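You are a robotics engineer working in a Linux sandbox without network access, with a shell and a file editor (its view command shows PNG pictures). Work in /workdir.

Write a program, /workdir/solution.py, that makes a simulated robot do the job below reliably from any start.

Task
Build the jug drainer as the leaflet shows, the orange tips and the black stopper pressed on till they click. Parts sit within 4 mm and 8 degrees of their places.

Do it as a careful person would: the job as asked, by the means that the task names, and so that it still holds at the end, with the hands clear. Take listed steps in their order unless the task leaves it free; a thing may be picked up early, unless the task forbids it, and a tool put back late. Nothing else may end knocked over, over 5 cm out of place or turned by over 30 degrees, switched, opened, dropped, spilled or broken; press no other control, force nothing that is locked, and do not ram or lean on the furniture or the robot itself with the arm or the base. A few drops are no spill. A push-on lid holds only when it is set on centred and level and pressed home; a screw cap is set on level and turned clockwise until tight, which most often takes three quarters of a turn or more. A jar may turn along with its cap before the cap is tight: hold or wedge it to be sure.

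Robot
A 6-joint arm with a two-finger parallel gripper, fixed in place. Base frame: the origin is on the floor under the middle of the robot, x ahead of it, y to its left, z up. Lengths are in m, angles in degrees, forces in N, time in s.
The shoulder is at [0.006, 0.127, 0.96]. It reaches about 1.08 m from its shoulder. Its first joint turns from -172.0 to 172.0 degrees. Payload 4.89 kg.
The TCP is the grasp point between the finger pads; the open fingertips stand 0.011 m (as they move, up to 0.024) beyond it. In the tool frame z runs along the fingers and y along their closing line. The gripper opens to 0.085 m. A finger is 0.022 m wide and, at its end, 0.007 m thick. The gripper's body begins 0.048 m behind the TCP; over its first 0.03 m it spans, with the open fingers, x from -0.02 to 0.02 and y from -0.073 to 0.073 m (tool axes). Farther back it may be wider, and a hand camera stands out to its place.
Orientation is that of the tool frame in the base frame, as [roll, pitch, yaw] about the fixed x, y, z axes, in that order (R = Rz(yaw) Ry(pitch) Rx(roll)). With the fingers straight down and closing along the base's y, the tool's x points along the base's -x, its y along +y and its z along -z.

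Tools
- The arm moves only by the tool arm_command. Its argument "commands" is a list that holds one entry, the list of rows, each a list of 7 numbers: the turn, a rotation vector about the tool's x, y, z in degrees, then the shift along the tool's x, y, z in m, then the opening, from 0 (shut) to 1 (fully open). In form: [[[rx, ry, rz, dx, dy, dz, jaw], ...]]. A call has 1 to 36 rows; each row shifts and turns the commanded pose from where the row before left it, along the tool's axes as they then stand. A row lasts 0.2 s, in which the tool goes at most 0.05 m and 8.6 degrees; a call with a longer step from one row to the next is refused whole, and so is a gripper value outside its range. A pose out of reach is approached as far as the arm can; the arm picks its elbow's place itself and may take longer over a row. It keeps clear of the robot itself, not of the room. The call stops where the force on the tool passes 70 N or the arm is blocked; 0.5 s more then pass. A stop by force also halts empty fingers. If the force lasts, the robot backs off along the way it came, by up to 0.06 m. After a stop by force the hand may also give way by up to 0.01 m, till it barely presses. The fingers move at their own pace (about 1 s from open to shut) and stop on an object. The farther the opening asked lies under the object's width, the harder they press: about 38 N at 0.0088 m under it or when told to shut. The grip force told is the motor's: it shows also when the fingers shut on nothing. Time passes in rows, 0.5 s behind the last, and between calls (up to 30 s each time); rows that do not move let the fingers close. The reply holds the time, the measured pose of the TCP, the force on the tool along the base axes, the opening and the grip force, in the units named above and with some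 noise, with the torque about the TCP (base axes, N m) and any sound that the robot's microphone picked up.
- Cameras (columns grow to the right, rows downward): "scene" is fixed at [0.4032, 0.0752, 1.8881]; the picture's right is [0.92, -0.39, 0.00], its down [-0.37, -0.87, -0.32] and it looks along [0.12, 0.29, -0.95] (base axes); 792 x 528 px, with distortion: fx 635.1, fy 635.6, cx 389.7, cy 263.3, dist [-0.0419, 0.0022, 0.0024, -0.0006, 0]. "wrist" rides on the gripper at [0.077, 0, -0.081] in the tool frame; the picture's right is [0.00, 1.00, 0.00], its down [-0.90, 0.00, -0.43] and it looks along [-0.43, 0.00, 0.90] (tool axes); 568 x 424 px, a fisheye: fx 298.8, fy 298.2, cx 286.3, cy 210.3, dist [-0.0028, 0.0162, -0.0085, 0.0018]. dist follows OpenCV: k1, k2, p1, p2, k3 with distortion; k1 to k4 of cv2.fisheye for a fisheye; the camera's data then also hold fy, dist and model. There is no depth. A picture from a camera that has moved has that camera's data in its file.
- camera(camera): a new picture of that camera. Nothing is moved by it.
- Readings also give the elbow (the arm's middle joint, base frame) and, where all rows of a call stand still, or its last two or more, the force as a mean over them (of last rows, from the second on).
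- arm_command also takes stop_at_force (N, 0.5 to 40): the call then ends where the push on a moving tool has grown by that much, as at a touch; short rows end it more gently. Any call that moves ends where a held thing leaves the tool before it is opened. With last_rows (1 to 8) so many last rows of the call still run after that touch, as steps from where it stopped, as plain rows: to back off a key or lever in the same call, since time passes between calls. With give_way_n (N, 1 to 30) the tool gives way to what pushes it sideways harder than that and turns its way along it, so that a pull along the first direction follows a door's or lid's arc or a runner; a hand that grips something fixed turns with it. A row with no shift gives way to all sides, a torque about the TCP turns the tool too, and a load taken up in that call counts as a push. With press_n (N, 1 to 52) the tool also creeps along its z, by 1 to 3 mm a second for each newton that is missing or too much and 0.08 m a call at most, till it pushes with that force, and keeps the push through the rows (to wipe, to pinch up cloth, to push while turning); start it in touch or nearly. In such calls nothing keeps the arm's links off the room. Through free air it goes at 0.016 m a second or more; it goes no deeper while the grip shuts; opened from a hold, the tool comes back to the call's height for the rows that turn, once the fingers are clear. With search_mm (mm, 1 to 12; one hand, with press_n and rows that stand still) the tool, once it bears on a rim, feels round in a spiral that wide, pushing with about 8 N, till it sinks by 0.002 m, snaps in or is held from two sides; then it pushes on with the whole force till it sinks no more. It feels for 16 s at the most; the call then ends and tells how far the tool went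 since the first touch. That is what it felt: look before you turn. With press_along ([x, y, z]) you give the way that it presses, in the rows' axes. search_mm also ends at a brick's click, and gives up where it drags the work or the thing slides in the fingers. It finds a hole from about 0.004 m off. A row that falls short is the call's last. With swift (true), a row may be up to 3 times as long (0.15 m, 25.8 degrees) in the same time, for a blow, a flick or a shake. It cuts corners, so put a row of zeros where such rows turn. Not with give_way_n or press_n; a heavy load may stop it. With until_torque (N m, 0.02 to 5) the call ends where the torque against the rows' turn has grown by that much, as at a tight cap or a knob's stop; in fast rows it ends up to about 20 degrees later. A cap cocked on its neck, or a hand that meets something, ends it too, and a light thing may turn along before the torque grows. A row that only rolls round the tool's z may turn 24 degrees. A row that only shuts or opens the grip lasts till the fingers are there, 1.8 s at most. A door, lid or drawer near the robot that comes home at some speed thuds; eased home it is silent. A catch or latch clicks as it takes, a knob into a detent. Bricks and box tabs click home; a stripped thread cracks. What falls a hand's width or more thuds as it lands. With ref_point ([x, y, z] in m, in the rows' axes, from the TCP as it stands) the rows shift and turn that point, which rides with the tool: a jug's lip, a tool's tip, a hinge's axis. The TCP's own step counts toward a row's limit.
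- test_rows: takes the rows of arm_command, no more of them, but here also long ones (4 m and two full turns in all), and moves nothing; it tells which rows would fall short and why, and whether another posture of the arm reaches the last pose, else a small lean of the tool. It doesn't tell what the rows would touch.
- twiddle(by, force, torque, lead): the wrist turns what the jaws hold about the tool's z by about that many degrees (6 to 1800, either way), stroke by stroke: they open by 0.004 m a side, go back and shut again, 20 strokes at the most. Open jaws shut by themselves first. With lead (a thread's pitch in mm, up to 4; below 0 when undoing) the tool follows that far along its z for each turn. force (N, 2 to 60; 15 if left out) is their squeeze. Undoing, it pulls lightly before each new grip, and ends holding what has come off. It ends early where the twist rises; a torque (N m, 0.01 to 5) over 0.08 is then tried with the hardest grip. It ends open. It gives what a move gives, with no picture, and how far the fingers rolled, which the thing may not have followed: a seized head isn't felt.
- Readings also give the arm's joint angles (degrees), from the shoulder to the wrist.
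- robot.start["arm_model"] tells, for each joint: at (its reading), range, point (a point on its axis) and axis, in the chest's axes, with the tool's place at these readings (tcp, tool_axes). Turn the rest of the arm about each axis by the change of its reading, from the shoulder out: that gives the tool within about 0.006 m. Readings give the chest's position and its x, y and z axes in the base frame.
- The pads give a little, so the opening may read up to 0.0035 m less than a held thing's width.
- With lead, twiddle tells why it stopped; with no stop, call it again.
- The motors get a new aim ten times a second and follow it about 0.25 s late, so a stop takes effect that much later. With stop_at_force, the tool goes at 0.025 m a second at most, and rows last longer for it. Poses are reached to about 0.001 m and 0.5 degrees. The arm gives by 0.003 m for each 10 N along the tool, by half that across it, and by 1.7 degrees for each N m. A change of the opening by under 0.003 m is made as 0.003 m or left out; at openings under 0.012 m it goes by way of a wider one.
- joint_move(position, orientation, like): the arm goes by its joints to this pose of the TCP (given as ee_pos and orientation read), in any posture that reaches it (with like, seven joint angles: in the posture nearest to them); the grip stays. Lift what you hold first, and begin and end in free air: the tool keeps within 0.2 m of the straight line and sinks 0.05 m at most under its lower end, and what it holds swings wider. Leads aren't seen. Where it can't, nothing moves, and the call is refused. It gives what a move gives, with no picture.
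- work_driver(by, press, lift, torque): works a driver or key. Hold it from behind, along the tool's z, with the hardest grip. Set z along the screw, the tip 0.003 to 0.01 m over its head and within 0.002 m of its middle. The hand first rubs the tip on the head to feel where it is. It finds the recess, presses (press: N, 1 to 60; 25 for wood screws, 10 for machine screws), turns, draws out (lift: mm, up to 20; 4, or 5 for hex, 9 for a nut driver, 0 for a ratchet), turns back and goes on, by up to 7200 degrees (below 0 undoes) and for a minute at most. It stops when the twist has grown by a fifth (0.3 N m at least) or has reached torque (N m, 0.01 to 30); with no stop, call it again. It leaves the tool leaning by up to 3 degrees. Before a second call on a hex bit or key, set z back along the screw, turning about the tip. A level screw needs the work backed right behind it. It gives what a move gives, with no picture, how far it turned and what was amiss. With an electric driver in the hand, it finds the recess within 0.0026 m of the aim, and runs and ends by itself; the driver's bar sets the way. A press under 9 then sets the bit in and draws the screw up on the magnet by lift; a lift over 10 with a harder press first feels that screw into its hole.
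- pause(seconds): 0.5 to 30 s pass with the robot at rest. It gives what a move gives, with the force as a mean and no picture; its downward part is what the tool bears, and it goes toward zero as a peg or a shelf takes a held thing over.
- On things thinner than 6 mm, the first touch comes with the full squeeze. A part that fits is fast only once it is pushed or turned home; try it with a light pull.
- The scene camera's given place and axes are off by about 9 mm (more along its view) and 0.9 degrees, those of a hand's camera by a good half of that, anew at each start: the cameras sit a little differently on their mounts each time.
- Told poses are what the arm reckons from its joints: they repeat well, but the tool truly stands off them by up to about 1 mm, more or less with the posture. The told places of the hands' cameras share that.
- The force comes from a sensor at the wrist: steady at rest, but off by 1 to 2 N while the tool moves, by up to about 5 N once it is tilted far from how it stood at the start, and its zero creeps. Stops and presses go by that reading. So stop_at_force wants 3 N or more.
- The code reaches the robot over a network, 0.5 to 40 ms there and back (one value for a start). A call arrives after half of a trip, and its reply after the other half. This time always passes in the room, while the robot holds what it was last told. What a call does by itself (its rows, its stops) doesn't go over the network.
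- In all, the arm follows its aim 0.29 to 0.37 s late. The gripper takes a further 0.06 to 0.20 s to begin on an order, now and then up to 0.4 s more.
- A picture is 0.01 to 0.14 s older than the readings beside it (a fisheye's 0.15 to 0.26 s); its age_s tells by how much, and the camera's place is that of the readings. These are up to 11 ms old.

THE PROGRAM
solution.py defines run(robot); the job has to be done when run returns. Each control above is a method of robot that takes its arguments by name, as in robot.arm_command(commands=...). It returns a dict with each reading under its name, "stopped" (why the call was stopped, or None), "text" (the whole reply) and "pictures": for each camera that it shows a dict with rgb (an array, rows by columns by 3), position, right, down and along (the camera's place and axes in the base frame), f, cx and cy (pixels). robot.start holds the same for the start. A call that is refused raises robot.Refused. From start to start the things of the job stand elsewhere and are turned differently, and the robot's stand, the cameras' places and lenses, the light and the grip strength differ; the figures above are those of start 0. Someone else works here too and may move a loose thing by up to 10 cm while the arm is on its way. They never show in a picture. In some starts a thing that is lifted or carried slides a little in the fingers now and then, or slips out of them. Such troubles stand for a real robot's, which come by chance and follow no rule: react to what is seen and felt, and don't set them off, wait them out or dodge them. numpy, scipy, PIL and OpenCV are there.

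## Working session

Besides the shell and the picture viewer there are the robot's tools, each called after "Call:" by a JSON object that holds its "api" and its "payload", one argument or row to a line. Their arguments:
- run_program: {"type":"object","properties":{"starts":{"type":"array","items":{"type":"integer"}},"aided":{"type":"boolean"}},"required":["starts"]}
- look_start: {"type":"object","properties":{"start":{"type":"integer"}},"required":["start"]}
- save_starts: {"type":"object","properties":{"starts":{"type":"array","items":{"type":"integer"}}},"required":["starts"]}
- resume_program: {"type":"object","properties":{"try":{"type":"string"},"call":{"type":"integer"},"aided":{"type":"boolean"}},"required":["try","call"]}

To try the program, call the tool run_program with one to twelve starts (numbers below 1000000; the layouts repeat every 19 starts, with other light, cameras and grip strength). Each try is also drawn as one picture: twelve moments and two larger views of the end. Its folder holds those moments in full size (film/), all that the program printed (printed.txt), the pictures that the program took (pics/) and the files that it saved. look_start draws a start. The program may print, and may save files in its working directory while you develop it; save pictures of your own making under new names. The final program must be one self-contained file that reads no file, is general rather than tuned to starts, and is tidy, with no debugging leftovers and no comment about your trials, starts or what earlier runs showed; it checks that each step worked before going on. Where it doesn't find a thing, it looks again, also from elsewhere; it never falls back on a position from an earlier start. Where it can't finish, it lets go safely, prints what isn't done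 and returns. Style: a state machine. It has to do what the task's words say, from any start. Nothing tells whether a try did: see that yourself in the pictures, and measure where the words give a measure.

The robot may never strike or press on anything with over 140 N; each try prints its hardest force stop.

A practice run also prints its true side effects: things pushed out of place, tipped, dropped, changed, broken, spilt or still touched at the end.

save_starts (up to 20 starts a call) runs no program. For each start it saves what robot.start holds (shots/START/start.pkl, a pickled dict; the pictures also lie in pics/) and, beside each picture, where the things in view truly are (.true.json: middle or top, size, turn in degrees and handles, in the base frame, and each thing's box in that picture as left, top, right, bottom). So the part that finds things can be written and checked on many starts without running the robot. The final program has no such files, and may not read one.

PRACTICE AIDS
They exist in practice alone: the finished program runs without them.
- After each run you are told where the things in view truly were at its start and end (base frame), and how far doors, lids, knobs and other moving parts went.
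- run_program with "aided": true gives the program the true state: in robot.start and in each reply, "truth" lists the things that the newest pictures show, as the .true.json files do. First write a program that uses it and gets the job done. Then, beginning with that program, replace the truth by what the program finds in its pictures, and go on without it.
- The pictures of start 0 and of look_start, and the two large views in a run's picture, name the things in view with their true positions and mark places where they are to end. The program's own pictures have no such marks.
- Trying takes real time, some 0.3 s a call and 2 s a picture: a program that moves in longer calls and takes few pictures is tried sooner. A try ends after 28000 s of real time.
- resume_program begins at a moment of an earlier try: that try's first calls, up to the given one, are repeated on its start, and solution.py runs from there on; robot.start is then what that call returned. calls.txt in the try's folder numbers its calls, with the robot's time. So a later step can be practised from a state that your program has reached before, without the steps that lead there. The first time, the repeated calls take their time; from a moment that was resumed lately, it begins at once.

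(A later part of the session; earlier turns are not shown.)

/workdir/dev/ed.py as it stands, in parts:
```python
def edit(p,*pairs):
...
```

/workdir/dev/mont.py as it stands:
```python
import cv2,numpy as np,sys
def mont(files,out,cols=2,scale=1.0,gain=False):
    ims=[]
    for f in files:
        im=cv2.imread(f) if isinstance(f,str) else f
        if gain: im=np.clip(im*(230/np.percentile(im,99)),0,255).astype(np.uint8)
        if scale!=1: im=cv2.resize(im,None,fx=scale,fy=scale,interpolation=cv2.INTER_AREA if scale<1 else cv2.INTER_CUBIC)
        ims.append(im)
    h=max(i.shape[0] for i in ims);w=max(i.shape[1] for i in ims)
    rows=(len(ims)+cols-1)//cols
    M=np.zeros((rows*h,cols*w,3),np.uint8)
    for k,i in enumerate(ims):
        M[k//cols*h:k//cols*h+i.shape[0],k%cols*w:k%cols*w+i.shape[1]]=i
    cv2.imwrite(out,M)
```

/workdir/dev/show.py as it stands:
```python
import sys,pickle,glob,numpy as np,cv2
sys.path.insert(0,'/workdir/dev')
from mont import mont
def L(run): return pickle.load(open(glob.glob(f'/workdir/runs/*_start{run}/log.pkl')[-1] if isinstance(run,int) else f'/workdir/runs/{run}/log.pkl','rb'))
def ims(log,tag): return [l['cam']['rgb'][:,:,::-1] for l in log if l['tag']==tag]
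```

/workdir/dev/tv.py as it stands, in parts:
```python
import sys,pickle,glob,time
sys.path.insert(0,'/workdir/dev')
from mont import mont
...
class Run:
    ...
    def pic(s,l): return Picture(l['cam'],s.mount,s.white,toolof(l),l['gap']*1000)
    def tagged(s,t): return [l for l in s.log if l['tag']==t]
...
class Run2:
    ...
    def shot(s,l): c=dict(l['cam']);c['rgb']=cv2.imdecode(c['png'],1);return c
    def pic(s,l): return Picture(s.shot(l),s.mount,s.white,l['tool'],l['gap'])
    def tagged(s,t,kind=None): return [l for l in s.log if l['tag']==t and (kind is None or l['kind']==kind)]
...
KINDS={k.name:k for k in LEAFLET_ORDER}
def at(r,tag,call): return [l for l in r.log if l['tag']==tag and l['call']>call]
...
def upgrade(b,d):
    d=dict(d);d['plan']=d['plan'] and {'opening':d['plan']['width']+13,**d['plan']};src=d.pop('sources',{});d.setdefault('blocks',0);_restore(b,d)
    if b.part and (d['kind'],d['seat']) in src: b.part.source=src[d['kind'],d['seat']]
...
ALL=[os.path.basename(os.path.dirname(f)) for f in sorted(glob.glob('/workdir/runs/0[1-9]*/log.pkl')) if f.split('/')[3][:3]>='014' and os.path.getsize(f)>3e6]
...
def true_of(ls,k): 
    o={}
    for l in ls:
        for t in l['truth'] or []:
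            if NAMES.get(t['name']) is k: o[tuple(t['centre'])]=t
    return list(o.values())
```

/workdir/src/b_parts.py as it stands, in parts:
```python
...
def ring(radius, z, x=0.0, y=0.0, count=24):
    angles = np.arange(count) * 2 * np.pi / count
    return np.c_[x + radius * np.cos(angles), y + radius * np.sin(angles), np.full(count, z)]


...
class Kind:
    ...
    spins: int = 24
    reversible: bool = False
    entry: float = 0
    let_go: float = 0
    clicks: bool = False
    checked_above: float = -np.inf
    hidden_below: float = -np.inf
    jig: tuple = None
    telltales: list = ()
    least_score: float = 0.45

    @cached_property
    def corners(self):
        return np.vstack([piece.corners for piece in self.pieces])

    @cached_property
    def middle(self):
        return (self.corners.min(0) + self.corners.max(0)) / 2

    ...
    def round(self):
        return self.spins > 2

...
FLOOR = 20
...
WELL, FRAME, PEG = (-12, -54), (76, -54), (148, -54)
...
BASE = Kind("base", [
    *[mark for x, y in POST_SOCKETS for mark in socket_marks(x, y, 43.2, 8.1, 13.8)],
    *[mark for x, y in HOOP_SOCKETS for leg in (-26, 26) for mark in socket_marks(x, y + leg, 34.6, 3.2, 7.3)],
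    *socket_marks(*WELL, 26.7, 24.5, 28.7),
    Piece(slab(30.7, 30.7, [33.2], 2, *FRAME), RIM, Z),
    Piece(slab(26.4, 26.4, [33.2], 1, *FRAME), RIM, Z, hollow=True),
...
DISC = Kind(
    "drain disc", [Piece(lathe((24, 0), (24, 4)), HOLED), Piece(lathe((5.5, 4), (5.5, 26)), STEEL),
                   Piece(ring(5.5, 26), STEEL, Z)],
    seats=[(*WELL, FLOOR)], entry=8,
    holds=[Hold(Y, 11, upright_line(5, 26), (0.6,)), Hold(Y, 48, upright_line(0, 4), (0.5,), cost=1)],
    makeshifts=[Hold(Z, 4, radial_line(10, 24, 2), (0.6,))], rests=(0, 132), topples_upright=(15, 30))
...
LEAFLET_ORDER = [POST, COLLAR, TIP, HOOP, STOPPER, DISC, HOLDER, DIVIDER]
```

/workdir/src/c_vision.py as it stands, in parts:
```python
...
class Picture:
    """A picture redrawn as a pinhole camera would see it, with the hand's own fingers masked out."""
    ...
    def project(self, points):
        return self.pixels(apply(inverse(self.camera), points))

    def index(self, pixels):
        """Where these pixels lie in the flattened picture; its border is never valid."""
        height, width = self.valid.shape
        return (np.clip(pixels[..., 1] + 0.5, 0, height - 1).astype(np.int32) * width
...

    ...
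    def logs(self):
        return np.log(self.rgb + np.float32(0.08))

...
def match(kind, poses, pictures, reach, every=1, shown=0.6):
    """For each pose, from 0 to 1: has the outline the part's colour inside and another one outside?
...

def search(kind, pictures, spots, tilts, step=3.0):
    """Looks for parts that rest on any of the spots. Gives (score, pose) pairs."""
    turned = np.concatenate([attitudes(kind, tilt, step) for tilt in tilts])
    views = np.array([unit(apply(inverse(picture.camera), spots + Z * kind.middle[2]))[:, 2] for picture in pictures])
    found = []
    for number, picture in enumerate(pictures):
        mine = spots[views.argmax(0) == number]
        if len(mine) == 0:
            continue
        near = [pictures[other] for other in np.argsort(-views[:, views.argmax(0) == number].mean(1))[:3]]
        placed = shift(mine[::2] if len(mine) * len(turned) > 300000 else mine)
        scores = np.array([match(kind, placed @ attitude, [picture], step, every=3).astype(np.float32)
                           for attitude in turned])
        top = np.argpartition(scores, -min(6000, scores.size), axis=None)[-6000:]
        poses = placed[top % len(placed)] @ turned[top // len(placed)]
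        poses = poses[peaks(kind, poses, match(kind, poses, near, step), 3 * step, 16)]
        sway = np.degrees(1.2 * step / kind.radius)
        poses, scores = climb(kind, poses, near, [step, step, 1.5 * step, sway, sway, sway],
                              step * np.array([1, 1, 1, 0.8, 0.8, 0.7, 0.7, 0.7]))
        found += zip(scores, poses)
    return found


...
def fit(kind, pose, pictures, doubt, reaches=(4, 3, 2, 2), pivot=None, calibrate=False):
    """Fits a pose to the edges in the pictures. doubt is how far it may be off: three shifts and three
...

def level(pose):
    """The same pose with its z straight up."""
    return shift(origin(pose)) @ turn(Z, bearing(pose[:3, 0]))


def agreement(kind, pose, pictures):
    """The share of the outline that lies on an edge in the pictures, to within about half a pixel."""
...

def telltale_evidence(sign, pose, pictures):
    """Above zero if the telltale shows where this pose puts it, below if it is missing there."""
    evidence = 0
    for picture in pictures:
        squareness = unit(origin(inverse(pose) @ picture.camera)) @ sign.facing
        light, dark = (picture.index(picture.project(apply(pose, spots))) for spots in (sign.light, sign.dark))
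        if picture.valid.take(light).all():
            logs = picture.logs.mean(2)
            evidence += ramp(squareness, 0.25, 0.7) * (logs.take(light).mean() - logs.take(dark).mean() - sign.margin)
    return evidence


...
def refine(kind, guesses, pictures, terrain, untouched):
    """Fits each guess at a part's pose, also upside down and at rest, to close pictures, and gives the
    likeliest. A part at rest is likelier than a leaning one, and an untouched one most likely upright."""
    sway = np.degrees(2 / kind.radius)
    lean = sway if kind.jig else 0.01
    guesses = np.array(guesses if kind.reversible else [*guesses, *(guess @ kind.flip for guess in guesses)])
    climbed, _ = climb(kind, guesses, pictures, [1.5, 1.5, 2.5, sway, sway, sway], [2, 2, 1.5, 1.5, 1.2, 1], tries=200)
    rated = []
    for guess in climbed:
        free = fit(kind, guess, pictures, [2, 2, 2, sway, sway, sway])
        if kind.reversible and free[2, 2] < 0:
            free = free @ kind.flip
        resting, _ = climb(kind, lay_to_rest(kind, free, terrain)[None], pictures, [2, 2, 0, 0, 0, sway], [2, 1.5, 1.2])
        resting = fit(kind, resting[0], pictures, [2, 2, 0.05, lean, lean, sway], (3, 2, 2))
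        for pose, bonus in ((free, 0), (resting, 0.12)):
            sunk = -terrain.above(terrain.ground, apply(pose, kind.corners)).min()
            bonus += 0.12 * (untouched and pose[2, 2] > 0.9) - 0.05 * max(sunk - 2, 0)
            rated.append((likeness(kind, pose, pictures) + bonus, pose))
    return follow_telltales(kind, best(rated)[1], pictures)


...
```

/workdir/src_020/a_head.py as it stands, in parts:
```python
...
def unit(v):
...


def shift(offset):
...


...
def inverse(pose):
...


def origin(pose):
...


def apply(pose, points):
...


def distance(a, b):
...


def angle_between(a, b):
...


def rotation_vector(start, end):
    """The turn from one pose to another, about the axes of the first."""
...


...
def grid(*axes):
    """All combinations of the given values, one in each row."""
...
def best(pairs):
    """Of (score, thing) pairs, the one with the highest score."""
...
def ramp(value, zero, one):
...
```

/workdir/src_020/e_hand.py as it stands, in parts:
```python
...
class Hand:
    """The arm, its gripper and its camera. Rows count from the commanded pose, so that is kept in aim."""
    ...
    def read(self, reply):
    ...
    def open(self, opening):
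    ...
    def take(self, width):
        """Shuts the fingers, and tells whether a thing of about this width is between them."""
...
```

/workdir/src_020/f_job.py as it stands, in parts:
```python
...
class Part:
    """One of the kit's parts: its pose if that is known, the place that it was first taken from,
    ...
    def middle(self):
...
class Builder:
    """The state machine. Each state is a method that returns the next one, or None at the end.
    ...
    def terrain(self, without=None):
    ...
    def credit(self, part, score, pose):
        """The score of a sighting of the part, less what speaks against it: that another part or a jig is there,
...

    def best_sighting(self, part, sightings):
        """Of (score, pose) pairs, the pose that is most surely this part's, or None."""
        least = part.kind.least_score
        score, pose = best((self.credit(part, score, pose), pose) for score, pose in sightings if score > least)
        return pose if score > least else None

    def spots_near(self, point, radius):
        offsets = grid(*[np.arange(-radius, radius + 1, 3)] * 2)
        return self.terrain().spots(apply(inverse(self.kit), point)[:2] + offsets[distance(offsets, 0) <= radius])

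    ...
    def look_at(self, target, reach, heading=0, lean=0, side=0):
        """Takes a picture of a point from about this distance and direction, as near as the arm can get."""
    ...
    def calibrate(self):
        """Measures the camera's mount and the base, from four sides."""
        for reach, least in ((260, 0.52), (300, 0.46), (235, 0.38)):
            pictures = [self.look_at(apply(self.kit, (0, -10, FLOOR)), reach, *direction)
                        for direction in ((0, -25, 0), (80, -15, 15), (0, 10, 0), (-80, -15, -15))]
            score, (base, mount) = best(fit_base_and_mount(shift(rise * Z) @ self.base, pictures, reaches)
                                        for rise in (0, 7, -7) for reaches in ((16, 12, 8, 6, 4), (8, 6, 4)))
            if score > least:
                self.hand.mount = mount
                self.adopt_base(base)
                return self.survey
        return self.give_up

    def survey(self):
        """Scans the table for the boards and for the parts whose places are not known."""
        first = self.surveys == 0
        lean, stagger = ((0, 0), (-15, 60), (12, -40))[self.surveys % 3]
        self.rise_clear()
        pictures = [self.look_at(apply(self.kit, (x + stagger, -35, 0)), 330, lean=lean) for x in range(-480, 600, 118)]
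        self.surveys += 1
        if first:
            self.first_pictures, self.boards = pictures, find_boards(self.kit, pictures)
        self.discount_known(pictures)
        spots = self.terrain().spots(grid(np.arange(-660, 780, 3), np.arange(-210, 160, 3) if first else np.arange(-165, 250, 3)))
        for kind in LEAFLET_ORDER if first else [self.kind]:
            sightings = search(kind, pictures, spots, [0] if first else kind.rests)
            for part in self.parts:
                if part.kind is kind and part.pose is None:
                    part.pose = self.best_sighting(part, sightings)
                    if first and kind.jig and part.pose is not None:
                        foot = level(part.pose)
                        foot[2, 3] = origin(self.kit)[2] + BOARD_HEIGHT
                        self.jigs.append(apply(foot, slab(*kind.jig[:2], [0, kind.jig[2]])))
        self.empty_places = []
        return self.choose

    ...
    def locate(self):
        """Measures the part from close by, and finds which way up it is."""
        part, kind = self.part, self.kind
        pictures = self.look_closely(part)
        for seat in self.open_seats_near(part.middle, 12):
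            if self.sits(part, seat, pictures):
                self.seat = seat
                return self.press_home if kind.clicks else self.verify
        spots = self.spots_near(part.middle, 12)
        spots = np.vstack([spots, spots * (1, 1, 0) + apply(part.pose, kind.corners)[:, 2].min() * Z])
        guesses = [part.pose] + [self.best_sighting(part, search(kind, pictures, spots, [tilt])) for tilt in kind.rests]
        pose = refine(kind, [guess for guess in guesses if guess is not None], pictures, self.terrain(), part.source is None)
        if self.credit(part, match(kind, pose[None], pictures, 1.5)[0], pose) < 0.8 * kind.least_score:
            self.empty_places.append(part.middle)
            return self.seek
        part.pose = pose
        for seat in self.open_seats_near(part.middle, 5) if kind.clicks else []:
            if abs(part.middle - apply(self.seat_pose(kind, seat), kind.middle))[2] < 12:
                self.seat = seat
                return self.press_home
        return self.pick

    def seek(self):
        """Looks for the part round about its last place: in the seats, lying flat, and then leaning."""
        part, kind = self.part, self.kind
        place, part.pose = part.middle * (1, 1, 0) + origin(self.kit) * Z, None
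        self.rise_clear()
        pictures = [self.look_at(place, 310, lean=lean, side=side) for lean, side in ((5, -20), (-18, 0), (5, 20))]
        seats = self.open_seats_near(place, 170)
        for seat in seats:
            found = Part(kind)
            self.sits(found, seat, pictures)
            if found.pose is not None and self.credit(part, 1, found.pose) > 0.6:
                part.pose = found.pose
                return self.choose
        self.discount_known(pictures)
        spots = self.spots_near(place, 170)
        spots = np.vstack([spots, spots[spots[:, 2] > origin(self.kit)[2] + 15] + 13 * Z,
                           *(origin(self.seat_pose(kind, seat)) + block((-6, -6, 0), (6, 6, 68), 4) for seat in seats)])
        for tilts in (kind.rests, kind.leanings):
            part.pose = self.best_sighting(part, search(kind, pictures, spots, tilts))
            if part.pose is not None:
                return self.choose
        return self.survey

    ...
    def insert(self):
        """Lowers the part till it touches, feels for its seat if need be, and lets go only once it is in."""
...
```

```bash
cd /workdir && export OMP_NUM_THREADS=1 OPENBLAS_NUM_THREADS=1 && cat > /tmp/e.py <<'E'
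import sys;sys.path.insert(0,'/workdir/dev')
from ed import edit
edit('src/b_parts.py',
("    telltales: list = ()\n","    telltales: list = ()\n    holes: tuple = None\n"),
("    seats=[(*WELL, FLOOR)], entry=8,\n","    seats=[(*WELL, FLOOR)], entry=8, holes=(16, 17.7, 4),\n"))
edit('src/c_vision.py',
("def telltale_evidence(",'''def hole_evidence(kind, pose, pictures):
    """Above zero if the part's ring of holes shows in its upper face, below if it is missing there."""
    count, radius, height = kind.holes
    circles = apply(pose @ shift(grid(range(-3, 4), range(-3, 4), [0])), ring(radius, height, count=6 * count))
    evidence = []
    for picture in pictures:
        light = picture.logs.reshape(-1, 3).take(picture.index(picture.project(circles)), 0).mean(-1)
        power = abs(np.fft.rfft(light, norm="forward")) ** 2
        share = (power[:, count] / (power[:, 6:].sum(1) + 1e-4)).max()
        evidence.append(ramp(unit(origin(inverse(pose) @ picture.camera))[2], 0.25, 0.7) * (share - 0.25))
    return np.mean(evidence)


def scrutiny(kind, pose, pictures):
    """What a close look at its edges and holes adds to the score of a fitted pose, or takes from it."""
    return agreement(kind, pose, pictures) - 0.45 + (hole_evidence(kind, pose, pictures) if kind.holes else 0)


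def telltale_evidence('''))
E
python /tmp/e.py; cat dev/t11.py; cat > dev/t30.py <<'E'
# all logged locates: scores of right and wrong results
exec(open('/workdir/dev/tv.py').read())
out=[]
for name in ALL[int(sys.argv[1])::2]:
    if name=='015_start20': continue
    r=Run2(name,re=False);S=[l for l in r.log if l['tag']=='state']
    for s,n in zip(S,S[1:]):
        if s['name']!='locate' or n['name'] not in('pick','seek'): continue
        ls=[l for l in r.log if l['tag']=='locate' and s['call']<l['call']<=n['call']]
        k=KINDS[s['snap']['kind']];pt=n['snap']['parts'][n['snap']['part']];T=pt['pose'];C=true_of(ls,k)
        if not C or not ls: continue
        m=apply(T,k.middle);t=min(C,key=lambda t:distance(m,np.array(t['centre'])*1000));e=distance(m,np.array(t['centre'])*1000)
        first=pt['source'] is None and e<5 and n['name']=='pick'
        if first and s['call']%3: continue
        ps=[r.pic(l) for l in ls]
        if n['name']=='seek':
            b=Builder.__new__(Builder);b.hand=Hand.__new__(Hand);upgrade(b,s['snap'])
            T=refine(k,[T],ps,b.terrain(),False);e=distance(apply(T,k.middle),np.array(t['centre'])*1000)
        out.append(dict(run=name,call=s['call'],kind=k.name,e=e,next=n['name'],tilt=angle_between(T[:3,2],Z),tt=t['tilt'],m=match(k,T[None],ps,1.5)[0],s=scrutiny(k,T,ps)))
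pickle.dump(out,open('/tmp/loc%s.pkl'%sys.argv[1],'wb'))
E
(python dev/t30.py 0 > /tmp/a.txt 2>&1 & python dev/t30.py 1 > /tmp/b.txt 2>&1; wait; sort /tmp/a.txt /tmp/b.txt); python - <<'E'
import pickle,numpy as np
np.set_printoptions(precision=2,suppress=True,linewidth=200)
D=pickle.load(open('/tmp/loc0.pkl','rb'))+pickle.load(open('/tmp/loc1.pkl','rb'))
for k in dict.fromkeys(d['kind'] for d in D):
    print(k)
    for n,c in(('right',[d for d in D if d['kind']==k and d['e']<6]),('near',[d for d in D if d['kind']==k and 6<=d['e']<30]),('ghost',[d for d in D if d['kind']==k and d['e']>=30])):
        if c: print('   %-5s %3d m'%(n,len(c)),np.percentile([d['m'] for d in c],[0,10,50,90,100]),'s',np.percentile([d['s'] for d in c],[0,10,50,90,100]),'sum',np.percentile([d['m']+d['s'] for d in c],[0,10,50,90,100]))
E
```

```text
# replay locate / verify / inspect perception on logged pictures
exec(open('/workdir/dev/tv.py').read())
def tru(ls,k,near):
    c=[t for l in ls for t in l['truth'] or [] if NAMES.get(t['name']) is k]
    if not c: return None
    return min(c,key=lambda t:distance(np.array(t['centre'])*1000,near))
def rep(k,part,ls):
    t=tru(ls,k,part.middle)
    return 'tilt %.0f'%angle_between(part.pose[:3,2],Z)+('/%d err %s'%(t['tilt'],(part.middle-np.array(t['centre'])*1000).round(1)) if t else '')
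def bad(k,part,ls):
    t=tru(ls,k,part.middle);a=angle_between(part.pose[:3,2],Z)
    return not t or distance(part.middle,np.array(t['centre'])*1000)>1.8 or min(abs(a-t['tilt']),abs(180-a-t['tilt']) if k.reversible else 99)>3
mode=sys.argv[1]
for name in sys.argv[2:]:
    r=Run2(name);S=[l for l in r.log if l['tag']=='state'];sc={}
    for s,n in zip(S,S[1:]+[dict(call=1e9)]):
        if s['name']!=mode: continue
        ls=[l for l in r.log if l['tag']==mode and s['call']<l['call']<=n['call']];b=state(r,mode,s['call']);ps=[r.pic(l) for l in ls]
        if not ps: continue
        b.look_closely=lambda part:ps;k=b.kind
        if mode=='inspect':
            print(name,[(p.kind.name,b.sits(p,p.seat,ps[:3]),match(p.kind.crown,p.pose[None],ps[:3],1.5).round(2)[0],rep(p.kind,p,ls)) for p in b.parts if p.seat is not None and (p.kind is not POST)]);continue
        nxt=getattr(b,mode)().__name__;sh=k if mode=='locate' else k.crown;m=match(sh,b.part.pose[None],ps,1.5)[0];a=agreement(sh,b.part.pose,ps)
        if bad(k,b.part,ls) or (nxt!='pick' if mode=='locate' else b.part.seat is None): print(name,s['call'],k.name,nxt,b.part.seat,rep(k,b.part,ls),'m %.2f a %.2f'%(m,a),flush=True) if mode=='locate' or b.part.seat is None or (tru(ls,k,b.part.middle) or {}).get('tilt',0)%180>6 else 0
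        else: sc.setdefault(k.name,[]).append(100*likeness(sh,b.part.pose,ps))
    if sc: print(name,' '.join(k+' %d'%min(v) for k,v in sc.items()),flush=True)
          ~~^^^^^^^^^^
          ~~^^^^^^^^^^
    first=pt['source'] is None and e<5 and n['name']=='pick'
    first=pt['source'] is None and e<5 and n['name']=='pick'
  File "/workdir/dev/t30.py", line 13, in <module>
  File "/workdir/dev/t30.py", line 13, in <module>
KeyError: 'source'
KeyError: 'source'
Traceback (most recent call last):
Traceback (most recent call last):Traceback (most recent call last):
  File "<stdin>", line 3, in <module>
FileNotFoundError: [Errno 2] No such file or directory: '/tmp/loc0.pkl'
```

```bash
cd /workdir && export OMP_NUM_THREADS=1 OPENBLAS_NUM_THREADS=1 && sed -i "s/first=pt\['source'\] is None and e<5/first=pt.get('source') is None and min(distance(m,np.array(x['centre'])*1000) for x in true_of(r.tagged('survey')[:10],k) or C)<5 and e<5/" dev/t30.py && (python dev/t30.py 0 > /tmp/a.txt 2>&1 & python dev/t30.py 1 > /tmp/b.txt 2>&1; wait; sort /tmp/a.txt /tmp/b.txt); cat > dev/t31.py <<'E'
import pickle,numpy as np
np.set_printoptions(precision=2,suppress=True,linewidth=200)
D=pickle.load(open('/tmp/loc0.pkl','rb'))+pickle.load(open('/tmp/loc1.pkl','rb'))
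for k in dict.fromkeys(d['kind'] for d in D):
    print(k)
    for n,c in(('right',[d for d in D if d['kind']==k and d['e']<6]),('near',[d for d in D if d['kind']==k and 6<=d['e']<30]),('ghost',[d for d in D if d['kind']==k and d['e']>=30])):
        if c: print('   %-5s %3d m'%(n,len(c)),np.percentile([d['m'] for d in c],[0,10,50,90,100]),'s',np.percentile([d['s'] for d in c],[0,10,50,90,100]),'sum',np.percentile([d['m']+d['s'] for d in c],[0,10,50,90,100]))
E
python dev/t31.py
```

```text
post
   right 105 m [0.35 0.53 0.65 0.8  0.86] s [-0.08  0.07  0.16  0.28  0.35] sum [0.35 0.61 0.83 1.07 1.13]
   near    3 m [0.39 0.39 0.4  0.4  0.41] s [-0.06 -0.05 -0.04 -0.04 -0.04] sum [0.34 0.34 0.35 0.37 0.37]
   ghost   6 m [0.14 0.17 0.23 0.27 0.28] s [-0.35 -0.32 -0.28 -0.24 -0.24] sum [-0.21 -0.15 -0.03  0.01  0.03]
collar
   right  85 m [0.81 0.84 0.85 0.91 0.97] s [0.11 0.14 0.18 0.24 0.3 ] sum [0.97 0.98 1.03 1.14 1.21]
   ghost   3 m [0.   0.01 0.05 0.38 0.46] s [-0.44 -0.43 -0.39 -0.27 -0.24] sum [-0.44 -0.42 -0.34  0.11  0.22]
hoop
   right 120 m [0.58 0.69 0.74 0.8  0.88] s [-0.2  -0.06  0.01  0.12  0.21] sum [0.41 0.63 0.74 0.9  1.01]
   near   43 m [0.49 0.58 0.7  0.73 0.77] s [-0.19 -0.15 -0.12 -0.06 -0.01] sum [0.3  0.45 0.58 0.63 0.75]
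   ghost  31 m [0.21 0.33 0.5  0.56 0.57] s [-0.33 -0.26 -0.18 -0.1  -0.04] sum [-0.13  0.08  0.32  0.45  0.52]
drain disc
   right  22 m [0.65 0.74 0.79 0.83 0.86] s [0.28 0.45 0.62 0.69 0.73] sum [0.96 1.21 1.41 1.54 1.54]
   near    3 m [0.44 0.45 0.52 0.55 0.55] s [-0.26 -0.25 -0.18 -0.17 -0.16] sum [0.17 0.21 0.36 0.37 0.37]
   ghost  63 m [0.04 0.23 0.37 0.49 0.82] s [-0.41 -0.33 -0.24 -0.11  0.1 ] sum [-0.31 -0.03  0.12  0.34  0.92]
spoon holder
   right  43 m [0.51 0.66 0.75 0.81 0.83] s [-0.27 -0.16  0.14  0.23  0.38] sum [0.25 0.54 0.91 1.04 1.2 ]
   near    2 m [0.39 0.4  0.46 0.52 0.54] s [-0.28 -0.26 -0.16 -0.07 -0.04] sum [0.11 0.14 0.3  0.45 0.49]
   ghost  19 m [0.07 0.11 0.25 0.49 0.57] s [-0.4  -0.37 -0.28 -0.05  0.04] sum [-0.33 -0.26  0.03  0.44  0.6 ]
orange tip
   right  89 m [0.39 0.58 0.89 0.93 0.96] s [-0.31 -0.02  0.31  0.4   0.45] sum [0.08 0.45 1.2  1.32 1.39]
   near   11 m [0.18 0.2  0.82 0.84 0.84] s [-0.32 -0.3   0.24  0.27  0.27] sum [-0.12 -0.12  1.04  1.1   1.11]
   ghost   4 m [0. 0. 0. 0. 0.] s [-0.45 -0.45 -0.44 -0.39 -0.37] sum [-0.45 -0.45 -0.44 -0.39 -0.37]
divider
   right  27 m [0.42 0.46 0.68 0.82 0.86] s [-0.01  0.02  0.16  0.21  0.24] sum [0.45 0.47 0.87 0.99 1.1 ]
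   near    8 m [0.09 0.26 0.42 0.43 0.45] s [-0.34 -0.19 -0.01  0.03  0.06] sum [-0.25  0.07  0.4   0.47  0.49]
   ghost   5 m [0.14 0.17 0.29 0.31 0.33] s [-0.35 -0.33 -0.25 -0.21 -0.2 ] sum [-0.2  -0.16  0.05  0.1   0.1 ]
stopper
   right   1 m [0.97 0.97 0.97 0.97 0.97] s [0.33 0.33 0.33 0.33 0.33] sum [1.3 1.3 1.3 1.3 1.3]
```

```bash
cd /workdir && export OMP_NUM_THREADS=1 OPENBLAS_NUM_THREADS=1 && python - <<'E'
import pickle
D=pickle.load(open('/tmp/loc0.pkl','rb'))+pickle.load(open('/tmp/loc1.pkl','rb'))
for d in D:
    if d['e']<6 and d['m']+d['s']<.48 or d['e']>30 and d['m']+d['s']>.5: print(d['run'],d['call'],d['kind'],d['next'],'e %.0f tilt %.0f/%d m %.2f s %.2f'%(d['e'],d['tilt'],d['tt'],d['m'],d['s']))
E
cat > /tmp/e.py <<'E'
import sys;sys.path.insert(0,'/workdir/dev')
from ed import edit
edit('src/c_vision.py',
("def scrutiny(kind, pose, pictures):\n    \"\"\"What a close look at its edges and holes adds to the score of a fitted pose, or takes from it.\"\"\"\n",
 "def scrutiny(kind, pose, pictures):\n    \"\"\"What a close look at its edges and holes adds to the score of a fitted pose, or takes from it.\"\"\"\n"),
("def level(pose):",'''def fit_freely(kind, pose, pictures):
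    sway = np.degrees(2 / kind.radius)
    return fit(kind, pose, pictures, [2, 2, 2, sway, sway, sway])


def level(pose):'''),
("        free = fit(kind, guess, pictures, [2, 2, 2, sway, sway, sway])\n","        free = fit_freely(kind, guess, pictures)\n"),
("def search(kind,",'''def squarest(pictures, points):
    """The three pictures that look most squarely at the points."""
    return sorted(pictures, key=lambda picture: -unit(apply(inverse(picture.camera), points))[..., 2].mean())[:3]


def search(kind,'''),
("        near = [pictures[other] for other in np.argsort(-views[:, views.argmax(0) == number].mean(1))[:3]]\n",
 "        near = squarest(pictures, mine + Z * kind.middle[2])\n"))
edit('src/f_job.py',
(("    def best_sighting(","    def spots_near("),'''    def best_sighting(self, part, sightings, pictures, leniency=1.0):
        """Of (score, pose) pairs, the pose that is most surely this part's, or None."""
        kind, least = part.kind, leniency * part.kind.least_score
        credited = [(self.credit(part, score, pose), pose) for score, pose in sightings if score > 0.8 * least]
        rated = []
        for score, pose in sorted(credited, key=lambda pair: -pair[0])[:12]:
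            if score > 0.8 * least:
                near = squarest(pictures, apply(pose, kind.middle))
                rated.append((score + scrutiny(kind, fit_freely(kind, pose, near), near), pose))
        score, pose = best(rated)
        return pose if score > 0.9 * least else None

'''),
("part.pose = self.best_sighting(part, sightings)","part.pose = self.best_sighting(part, sightings, pictures, 0.8 if first else 1)"),
("self.best_sighting(part, search(kind, pictures, spots, [tilt]))","self.best_sighting(part, search(kind, pictures, spots, [tilt]), pictures, 0.8)"),
("self.best_sighting(part, search(kind, pictures, spots, tilts))","self.best_sighting(part, search(kind, pictures, spots, tilts), pictures)"),
("        if self.credit(part, match(kind, pose[None], pictures, 1.5)[0], pose) < 0.8 * kind.least_score:\n",
 "        score = match(kind, pose[None], pictures, 1.5)[0] + scrutiny(kind, pose, pictures)\n        if self.credit(part, score, pose) < 0.72 * kind.least_score:\n"))
E
python /tmp/e.py
(python dev/t20.py 015_start21 015_start23 015_start24 015_start25 015_start26 015_start27 017_start40 017_start41 017_start42 017_start43 > /tmp/a.txt 2>&1 & python dev/t20.py 017_start44 017_start45 017_start46 020_start49 020_start50 020_start51 020_start52 020_start53 > /tmp/b.txt 2>&1; wait; cat /tmp/a.txt /tmp/b.txt | wc -l;  cat /tmp/a.txt /tmp/b.txt | grep -E "<<<|NOT|Error" | cut -c1-200)
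```

```text
020_start51 501 hoop pick e 5 tilt 88/88 m 0.58 s -0.17
020_start51 931 spoon holder pick e 184 tilt 92/90 m 0.57 s 0.01
020_start51 952 spoon holder pick e 187 tilt 92/90 m 0.56 s 0.04
014_start4 465 divider pick e 4 tilt 3/4 m 0.42 s 0.03
015_start21 564 orange tip pick e 2 tilt 180/180 m 0.47 s 0.01
015_start21 575 orange tip pick e 2 tilt 180/180 m 0.45 s 0.01
015_start21 586 orange tip pick e 2 tilt 180/180 m 0.46 s -0.02
015_start21 597 orange tip pick e 2 tilt 180/180 m 0.47 s -0.01
015_start21 608 orange tip pick e 2 tilt 180/180 m 0.47 s -0.02
015_start21 630 orange tip pick e 3 tilt 0/180 m 0.47 s -0.04
015_start21 750 orange tip pick e 3 tilt 3/0 m 0.39 s -0.31
015_start21 866 orange tip pick e 3 tilt 90/88 m 0.66 s -0.27
015_start21 895 orange tip pick e 3 tilt 90/96 m 0.56 s -0.26
015_start21 904 orange tip pick e 3 tilt 90/96 m 0.58 s -0.29
015_start21 913 orange tip pick e 3 tilt 90/96 m 0.64 s -0.27
015_start21 922 orange tip pick e 3 tilt 90/96 m 0.66 s -0.27
015_start21 932 hoop pick e 3 tilt 2/0 m 0.58 s -0.15
015_start21 1726 drain disc seek e 1731 tilt 168/0 m 0.82 s 0.10
015_start21 1788 drain disc seek e 1727 tilt 157/0 m 0.64 s -0.07
015_start21 1946 spoon holder pick e 3 tilt 17/19 m 0.53 s -0.27
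015_start21 1957 spoon holder pick e 3 tilt 18/20 m 0.51 s -0.25
015_start21 1968 spoon holder pick e 1 tilt 14/15 m 0.68 s -0.25
015_start26 927 divider pick e 4 tilt 3/4 m 0.46 s 0.01
016_start35 465 divider pick e 2 tilt 3/3 m 0.46 s -0.01
020_start48 165 post seek e 1 tilt 0/0 m 0.35 s -0.00
020_start52 714 divider pick e 3 tilt 3/4 m 0.46 s 0.01
020_start52 1072 hoop pick e 645 tilt 15/0 m 0.56 s -0.04
105
015_start21 270 orange tip [ 86. 114.  19.] tilt 23 /163 err 10 m 0.82 2s <<<<
015_start21 729 orange tip [-157.   58.   37.] tilt 171 /0 err 6 m 0.74 2s <<<<
015_start21 1565 stopper [435. -87.  16.] tilt 176 None m 0.98 2s <<<<
015_start21 1639 drain disc [-49.  64.  44.] tilt 166 /0 err 1982 m 0.74 3s <<<<
015_start23 1165 stopper [ 426. -102.   20.] tilt 167 None m 0.96 2s <<<<
015_start23 1283 drain disc [  26. -181.   35.] tilt 66 /132 err 2278 m 0.62 7s <<<<
015_start24 1037 stopper [342. -39.  20.] tilt 89 None m 0.95 2s <<<<
015_start24 1174 drain disc [186. -56.   9.] tilt 138 /42 err 20 m 0.65 3s <<<<
015_start25 482 hoop [-72. -54.  36.] tilt 100 /113 err 7 m 0.83 3s <<<<
015_start26 588 stopper [260. -66.  21.] tilt 4 None m 0.93 2s <<<<
015_start26 756 drain disc [283. -36.  10.] tilt 157 /21 err 20 m 0.81 2s <<<<
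017_start40 407 stopper [444. -96.  16.] tilt 179 None m 0.97 2s <<<<
017_start43 505 stopper [141. -70.  32.] tilt 92 None m 0.93 2s <<<<
017_start45 230 orange tip [-259.  -80.   11.] tilt 178 /0 err 9 m 0.88 2s <<<<
017_start45 519 stopper [310. -69.  16.] tilt 177 None m 0.93 2s <<<<
020_start50 628 hoop [ 93. -35.  33.] tilt 100 /111 err 6 m 0.82 3s <<<<
020_start51 650 stopper [151. -52.  32.] tilt 6 None m 0.87 1s <<<<
020_start52 257 orange tip [63. 24. 23.] tilt 169 /0 err 7 m 0.95 2s <<<<
020_start53 415 hoop [161. -63.  14.] tilt 92 /137 err 23 m 0.70 3s <<<<
```

```bash
cd /workdir && export OMP_NUM_THREADS=1 OPENBLAS_NUM_THREADS=1 && cat > /tmp/e.py <<'E'
import sys;sys.path.insert(0,'/workdir/dev')
from ed import edit
edit('src/f_job.py',
('''        """Measures the camera's mount and the base, from four sides."""
''','''        """Measures the camera's mount and the base, from four sides and from points along it."""
'''),
('''            score, (base, mount) = best(fit_base''','''            pictures += [self.look_at(apply(self.kit, (x, -35, 0)), reach + 70) for x in (220, 110, -110, -220)]
            score, (base, mount) = best(fit_base'''))
E
python /tmp/e.py; cat > dev/t15.py <<'E'
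exec(open('/workdir/dev/tv.py').read())
def calib(name):
    r=Run2(name);s=[l for l in r.log if l['tag']=='state' and l['name']=='calibrate'][0];ls=at(r,'calibrate',0)[:8];sv=r.tagged('survey')
    if len(ls)<8 or name<'021': ls=ls[:4]+[sv[i] for i in(6,5,3,2)]
    b=Builder.__new__(Builder);b.hand=Hand.__new__(Hand);upgrade(b,s['snap'])
    ps=[Picture(r.shot(l),np.eye(4),r.white,l['tool'],l['gap']) for l in ls];it=iter(ps*3);b.look_at=lambda *a,**k:next(it)
    t0=time.time();n=b.calibrate().__name__;d=inverse(r.mount)@b.hand.mount
    o='%s %s base %s mount %s %s a %.2f %.0fs'%(name,n,origin(inverse(r.base)@b.base).round(1),origin(d).round(1),rotation_vector(np.eye(4),d).round(1),agreement(BASE,b.base,ps),time.time()-t0)
    r.mount=b.hand.mount;ls=sv[:10];it=(r.pic(l) for l in ls);b.rise_clear=lambda:0;b.parts=[Part(k) for k in LEAFLET_ORDER for _ in k.seats];b.surveys=0;b.jigs=[];t0=time.time();b.survey();bad=[]
    for p in b.parts:
        C=true_of(ls,p.kind)
        if p.pose is None: bad.append(p.kind.name+' missing')
        elif C and min(distance(p.middle,np.array(t['centre'])*1000) for t in C)>8: bad.append('%s %.0f'%(p.kind.name,min(distance(p.middle,np.array(t['centre'])*1000) for t in C)))
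    print(o,'%.0fs'%(time.time()-t0),bad,flush=True)
for n in ALL[int(sys.argv[1])::2] if len(sys.argv[1])==1 else sys.argv[1:]: calib(n)
E
(python dev/t15.py 0 > /tmp/a.txt 2>&1 & python dev/t15.py 1 > /tmp/b.txt 2>&1; wait; sort /tmp/a.txt /tmp/b.txt)
```

```text
014_start1 survey base [-0. -0. -0.] mount [-0. -0.  0.] [-0.  0.  0.] a 0.65 4s 23s []
014_start11 survey base [-0. -0.  0.] mount [-0.   0.1 -0. ] [ 0.  0. -0.] a 0.59 4s 23s ['post 10']
014_start2 survey base [-0.  0. -0.] mount [ 0.  -0.2 -0. ] [-0. -0.  0.] a 0.57 4s 20s ['post 11']
014_start4 survey base [ 0.  0. -0.] mount [ 0. -0.  0.] [-0. -0. -0.] a 0.61 4s 19s ['post 11']
014_start7 survey base [-0.  0. -0.] mount [-0.   0.3  0. ] [ 0.1  0.  -0. ] a 0.60 3s 19s []
014_start8 survey base [ 0. -0. -0.] mount [-0.  0. -0.] [ 0.  0. -0.] a 0.59 3s 20s []
015_start20 survey base [-0. -0.  0.] mount [ 0.  -0.2 -0.1] [-0. -0. -0.] a 0.60 3s 19s []
015_start21 survey base [-0. -0. -0.] mount [ 0.  -0.2 -0. ] [-0.1 -0.   0. ] a 0.62 3s 18s []
015_start23 survey base [-0. -0.  0.] mount [ 0. -0. -0.] [-0. -0.  0.] a 0.63 3s 21s []
015_start24 survey base [-0.  0. -0.] mount [-0.  -0.1  0. ] [-0. -0.  0.] a 0.59 3s 20s []
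015_start25 survey base [-0.  0.  0.] mount [-0.   0.1 -0. ] [0. 0. 0.] a 0.64 4s 21s ['post 10', 'post 10']
015_start26 survey base [-0. -0. -0.] mount [0. 0. 0.] [ 0. -0.  0.] a 0.57 4s 20s ['post 9']
015_start27 survey base [ 0.  0. -0.] mount [-0.  0.  0.] [ 0.  0. -0.] a 0.63 4s 23s []
016_start28 survey base [-0. -0.  0.] mount [-0.   0.1 -0. ] [0. 0. 0.] a 0.62 4s 21s ['post 8']
016_start30 survey base [-0. -0. -0.] mount [-0.  -0.1 -0.1] [-0.  0.  0.] a 0.59 4s 22s ['post 23', 'divider 10']
016_start35 survey base [-0.  -0.   0.1] mount [-0.  -0.  -0.2] [-0. -0. -0.] a 0.63 4s 21s []
016_start38 survey base [-0. -0. -0.] mount [ 0.1 -0.  -0. ] [-0. -0. -0.] a 0.58 4s 22s []
017_start40 survey base [-0.   0.  -0.1] mount [-0.  -0.2  0. ] [-0.  0.  0.] a 0.60 4s 22s []
017_start41 survey base [-0.  0. -0.] mount [-0.   0.1  0. ] [ 0. -0.  0.] a 0.55 4s 20s ['post 8', 'post 9', 'post 9']
017_start42 survey base [-0.  0. -0.] mount [-0.  -0.1 -0. ] [-0.  0.  0.] a 0.60 4s 20s ['post 11']
017_start43 survey base [-0. -0. -0.] mount [-0.  -0.1  0. ] [-0. -0. -0.] a 0.64 4s 20s []
017_start44 survey base [-0. -0. -0.] mount [-0.  0.  0.] [ 0.  0. -0.] a 0.60 3s 19s []
017_start45 survey base [-0.  0. -0.] mount [-0.   0.1  0.1] [0. 0. 0.] a 0.55 3s 15s ['drain disc 207']
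017_start46 survey base [ 0.  0. -0.] mount [-0.  0. -0.] [-0.  0. -0.] a 0.62 3s 17s ['post 9']
020_start47 survey base [-0.  0.  0.] mount [ 0.   0.1 -0. ] [ 0. -0. -0.] a 0.62 3s 17s ['post 12']
020_start48 survey base [-0.   0.  -0.1] mount [ 0. -0.  0.] [-0. -0.  0.] a 0.56 3s 18s ['drain disc 332']
020_start49 survey base [-0. -0. -0.] mount [-0.  -0.1 -0. ] [-0.  0.  0.] a 0.07 3s 16s []
020_start50 survey base [-0.   0.  -0.1] mount [ 0. -0.  0.] [-0. -0. -0.] a 0.61 3s 17s ['post 8']
020_start51 survey base [-0.  0. -0.] mount [-0.  -0.2  0. ] [-0.  0. -0.] a 0.62 3s 15s []
020_start52 survey base [-0.   0.  -0.1] mount [ 0. -0.  0.] [-0. -0.  0.] a 0.63 3s 15s []
020_start53 survey base [ 0.   0.  -0.1] mount [-0.   0.1  0.1] [ 0.  0. -0.] a 0.09 3s 15s []
```

```bash
cd /workdir && export OMP_NUM_THREADS=1 OPENBLAS_NUM_THREADS=1 && cat > dev/t.py <<'E'
exec(open('/workdir/dev/tv.py').read())
D=[d for f in(0,1) for d in pickle.load(open('/tmp/cand%d.pkl'%f,'rb')) if d['kind']=='drain disc']
for name in('017_start45','020_start48','016_start30'):
    r=Run2(name);ps=r.first;print(name)
    for i,d in enumerate([d for d in D if d['run']==name]):
        near=squarest(ps,apply(d['T'],DISC.middle));h=hole_evidence(DISC,d['F'],near)
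        if d['d']<15 or d['sc']+d['a3']-.45+h>.35: print('  ',i,'d %.0f sc %.2f a %.2f h %.2f h0 %.2f tilt %.0f lift %.0f'%(d['d'],d['sc'],d['a3'],h,hole_evidence(DISC,d['T'],near),d['tilt'],d['lift']),d['at'].round(),'sum %.2f'%(d['sc']+d['a3']-.45+h))
E
python dev/t.py
```

```text
017_start45
   0 d 792 sc 0.70 a 0.29 h -0.12 h0 -0.11 tilt 43 lift -22 [-262.   -6.   13.] sum 0.42
   2 d 209 sc 0.60 a 0.35 h -0.13 h0 -0.17 tilt 19 lift 2 [393. 128.  22.] sum 0.37
   3 d 194 sc 0.59 a 0.41 h -0.04 h0 -0.05 tilt 33 lift -12 [637. 129.  12.] sum 0.50
   19 d 194 sc 0.53 a 0.39 h -0.01 h0 -0.03 tilt 39 lift -9 [413. 126.  16.] sum 0.47
   22 d 3 sc 0.52 a 0.42 h 0.48 h0 0.20 tilt 7 lift 1 [531. -30.  17.] sum 0.97
020_start48
   0 d 827 sc 0.71 a 0.26 h -0.08 h0 -0.10 tilt 50 lift -25 [-426.   -1.   11.] sum 0.44
   1 d 828 sc 0.68 a 0.30 h -0.13 h0 -0.10 tilt 42 lift -21 [-427.   -0.   13.] sum 0.40
   3 d 334 sc 0.61 a 0.34 h -0.11 h0 -0.11 tilt 19 lift -2 [653. 129.  18.] sum 0.40
   4 d 333 sc 0.61 a 0.34 h -0.09 h0 -0.07 tilt 22 lift -2 [653. 129.  19.] sum 0.42
   5 d 324 sc 0.59 a 0.41 h -0.01 h0 -0.02 tilt 37 lift -2 [649. 119.  23.] sum 0.54
   7 d 333 sc 0.58 a 0.37 h -0.15 h0 -0.16 tilt 13 lift 1 [653. 129.  19.] sum 0.36
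   8 d 12 sc 0.58 a 0.29 h -0.16 h0 -0.15 tilt 34 lift -11 [398. -75.  22.] sum 0.26
   9 d 336 sc 0.57 a 0.35 h -0.09 h0 -0.09 tilt 21 lift -4 [655. 131.  16.] sum 0.38
   11 d 340 sc 0.56 a 0.41 h -0.03 h0 -0.03 tilt 31 lift -13 [661. 129.  11.] sum 0.49
   22 d 216 sc 0.52 a 0.39 h -0.09 h0 -0.12 tilt 25 lift -8 [413. 131.  14.] sum 0.37
016_start30
   1 d 8 sc 0.58 a 0.44 h 0.38 h0 0.18 tilt 4 lift -5 [559.  40.  10.] sum 0.94
   2 d 5 sc 0.57 a 0.49 h 0.39 h0 0.23 tilt 4 lift -2 [558.  39.  13.] sum 1.00
   4 d 5 sc 0.56 a 0.47 h 0.42 h0 0.26 tilt 4 lift -3 [559.  39.  11.] sum 1.00
   9 d 6 sc 0.53 a 0.32 h -0.11 h0 -0.18 tilt 30 lift -9 [560.  32.  14.] sum 0.28
   10 d 6 sc 0.51 a 0.34 h 0.27 h0 0.29 tilt 8 lift 2 [554.  35.  18.] sum 0.67
   11 d 743 sc 0.51 a 0.42 h 0.00 h0 0.00 tilt 49 lift -10 [-176.  160.   17.] sum 0.48
   22 d 13 sc 0.48 a 0.32 h -0.11 h0 -0.11 tilt 31 lift -2 [550.  33.  21.] sum 0.24
   23 d 4 sc 0.48 a 0.32 h -0.08 h0 -0.13 tilt 26 lift -13 [555.  37.   9.] sum 0.27
```

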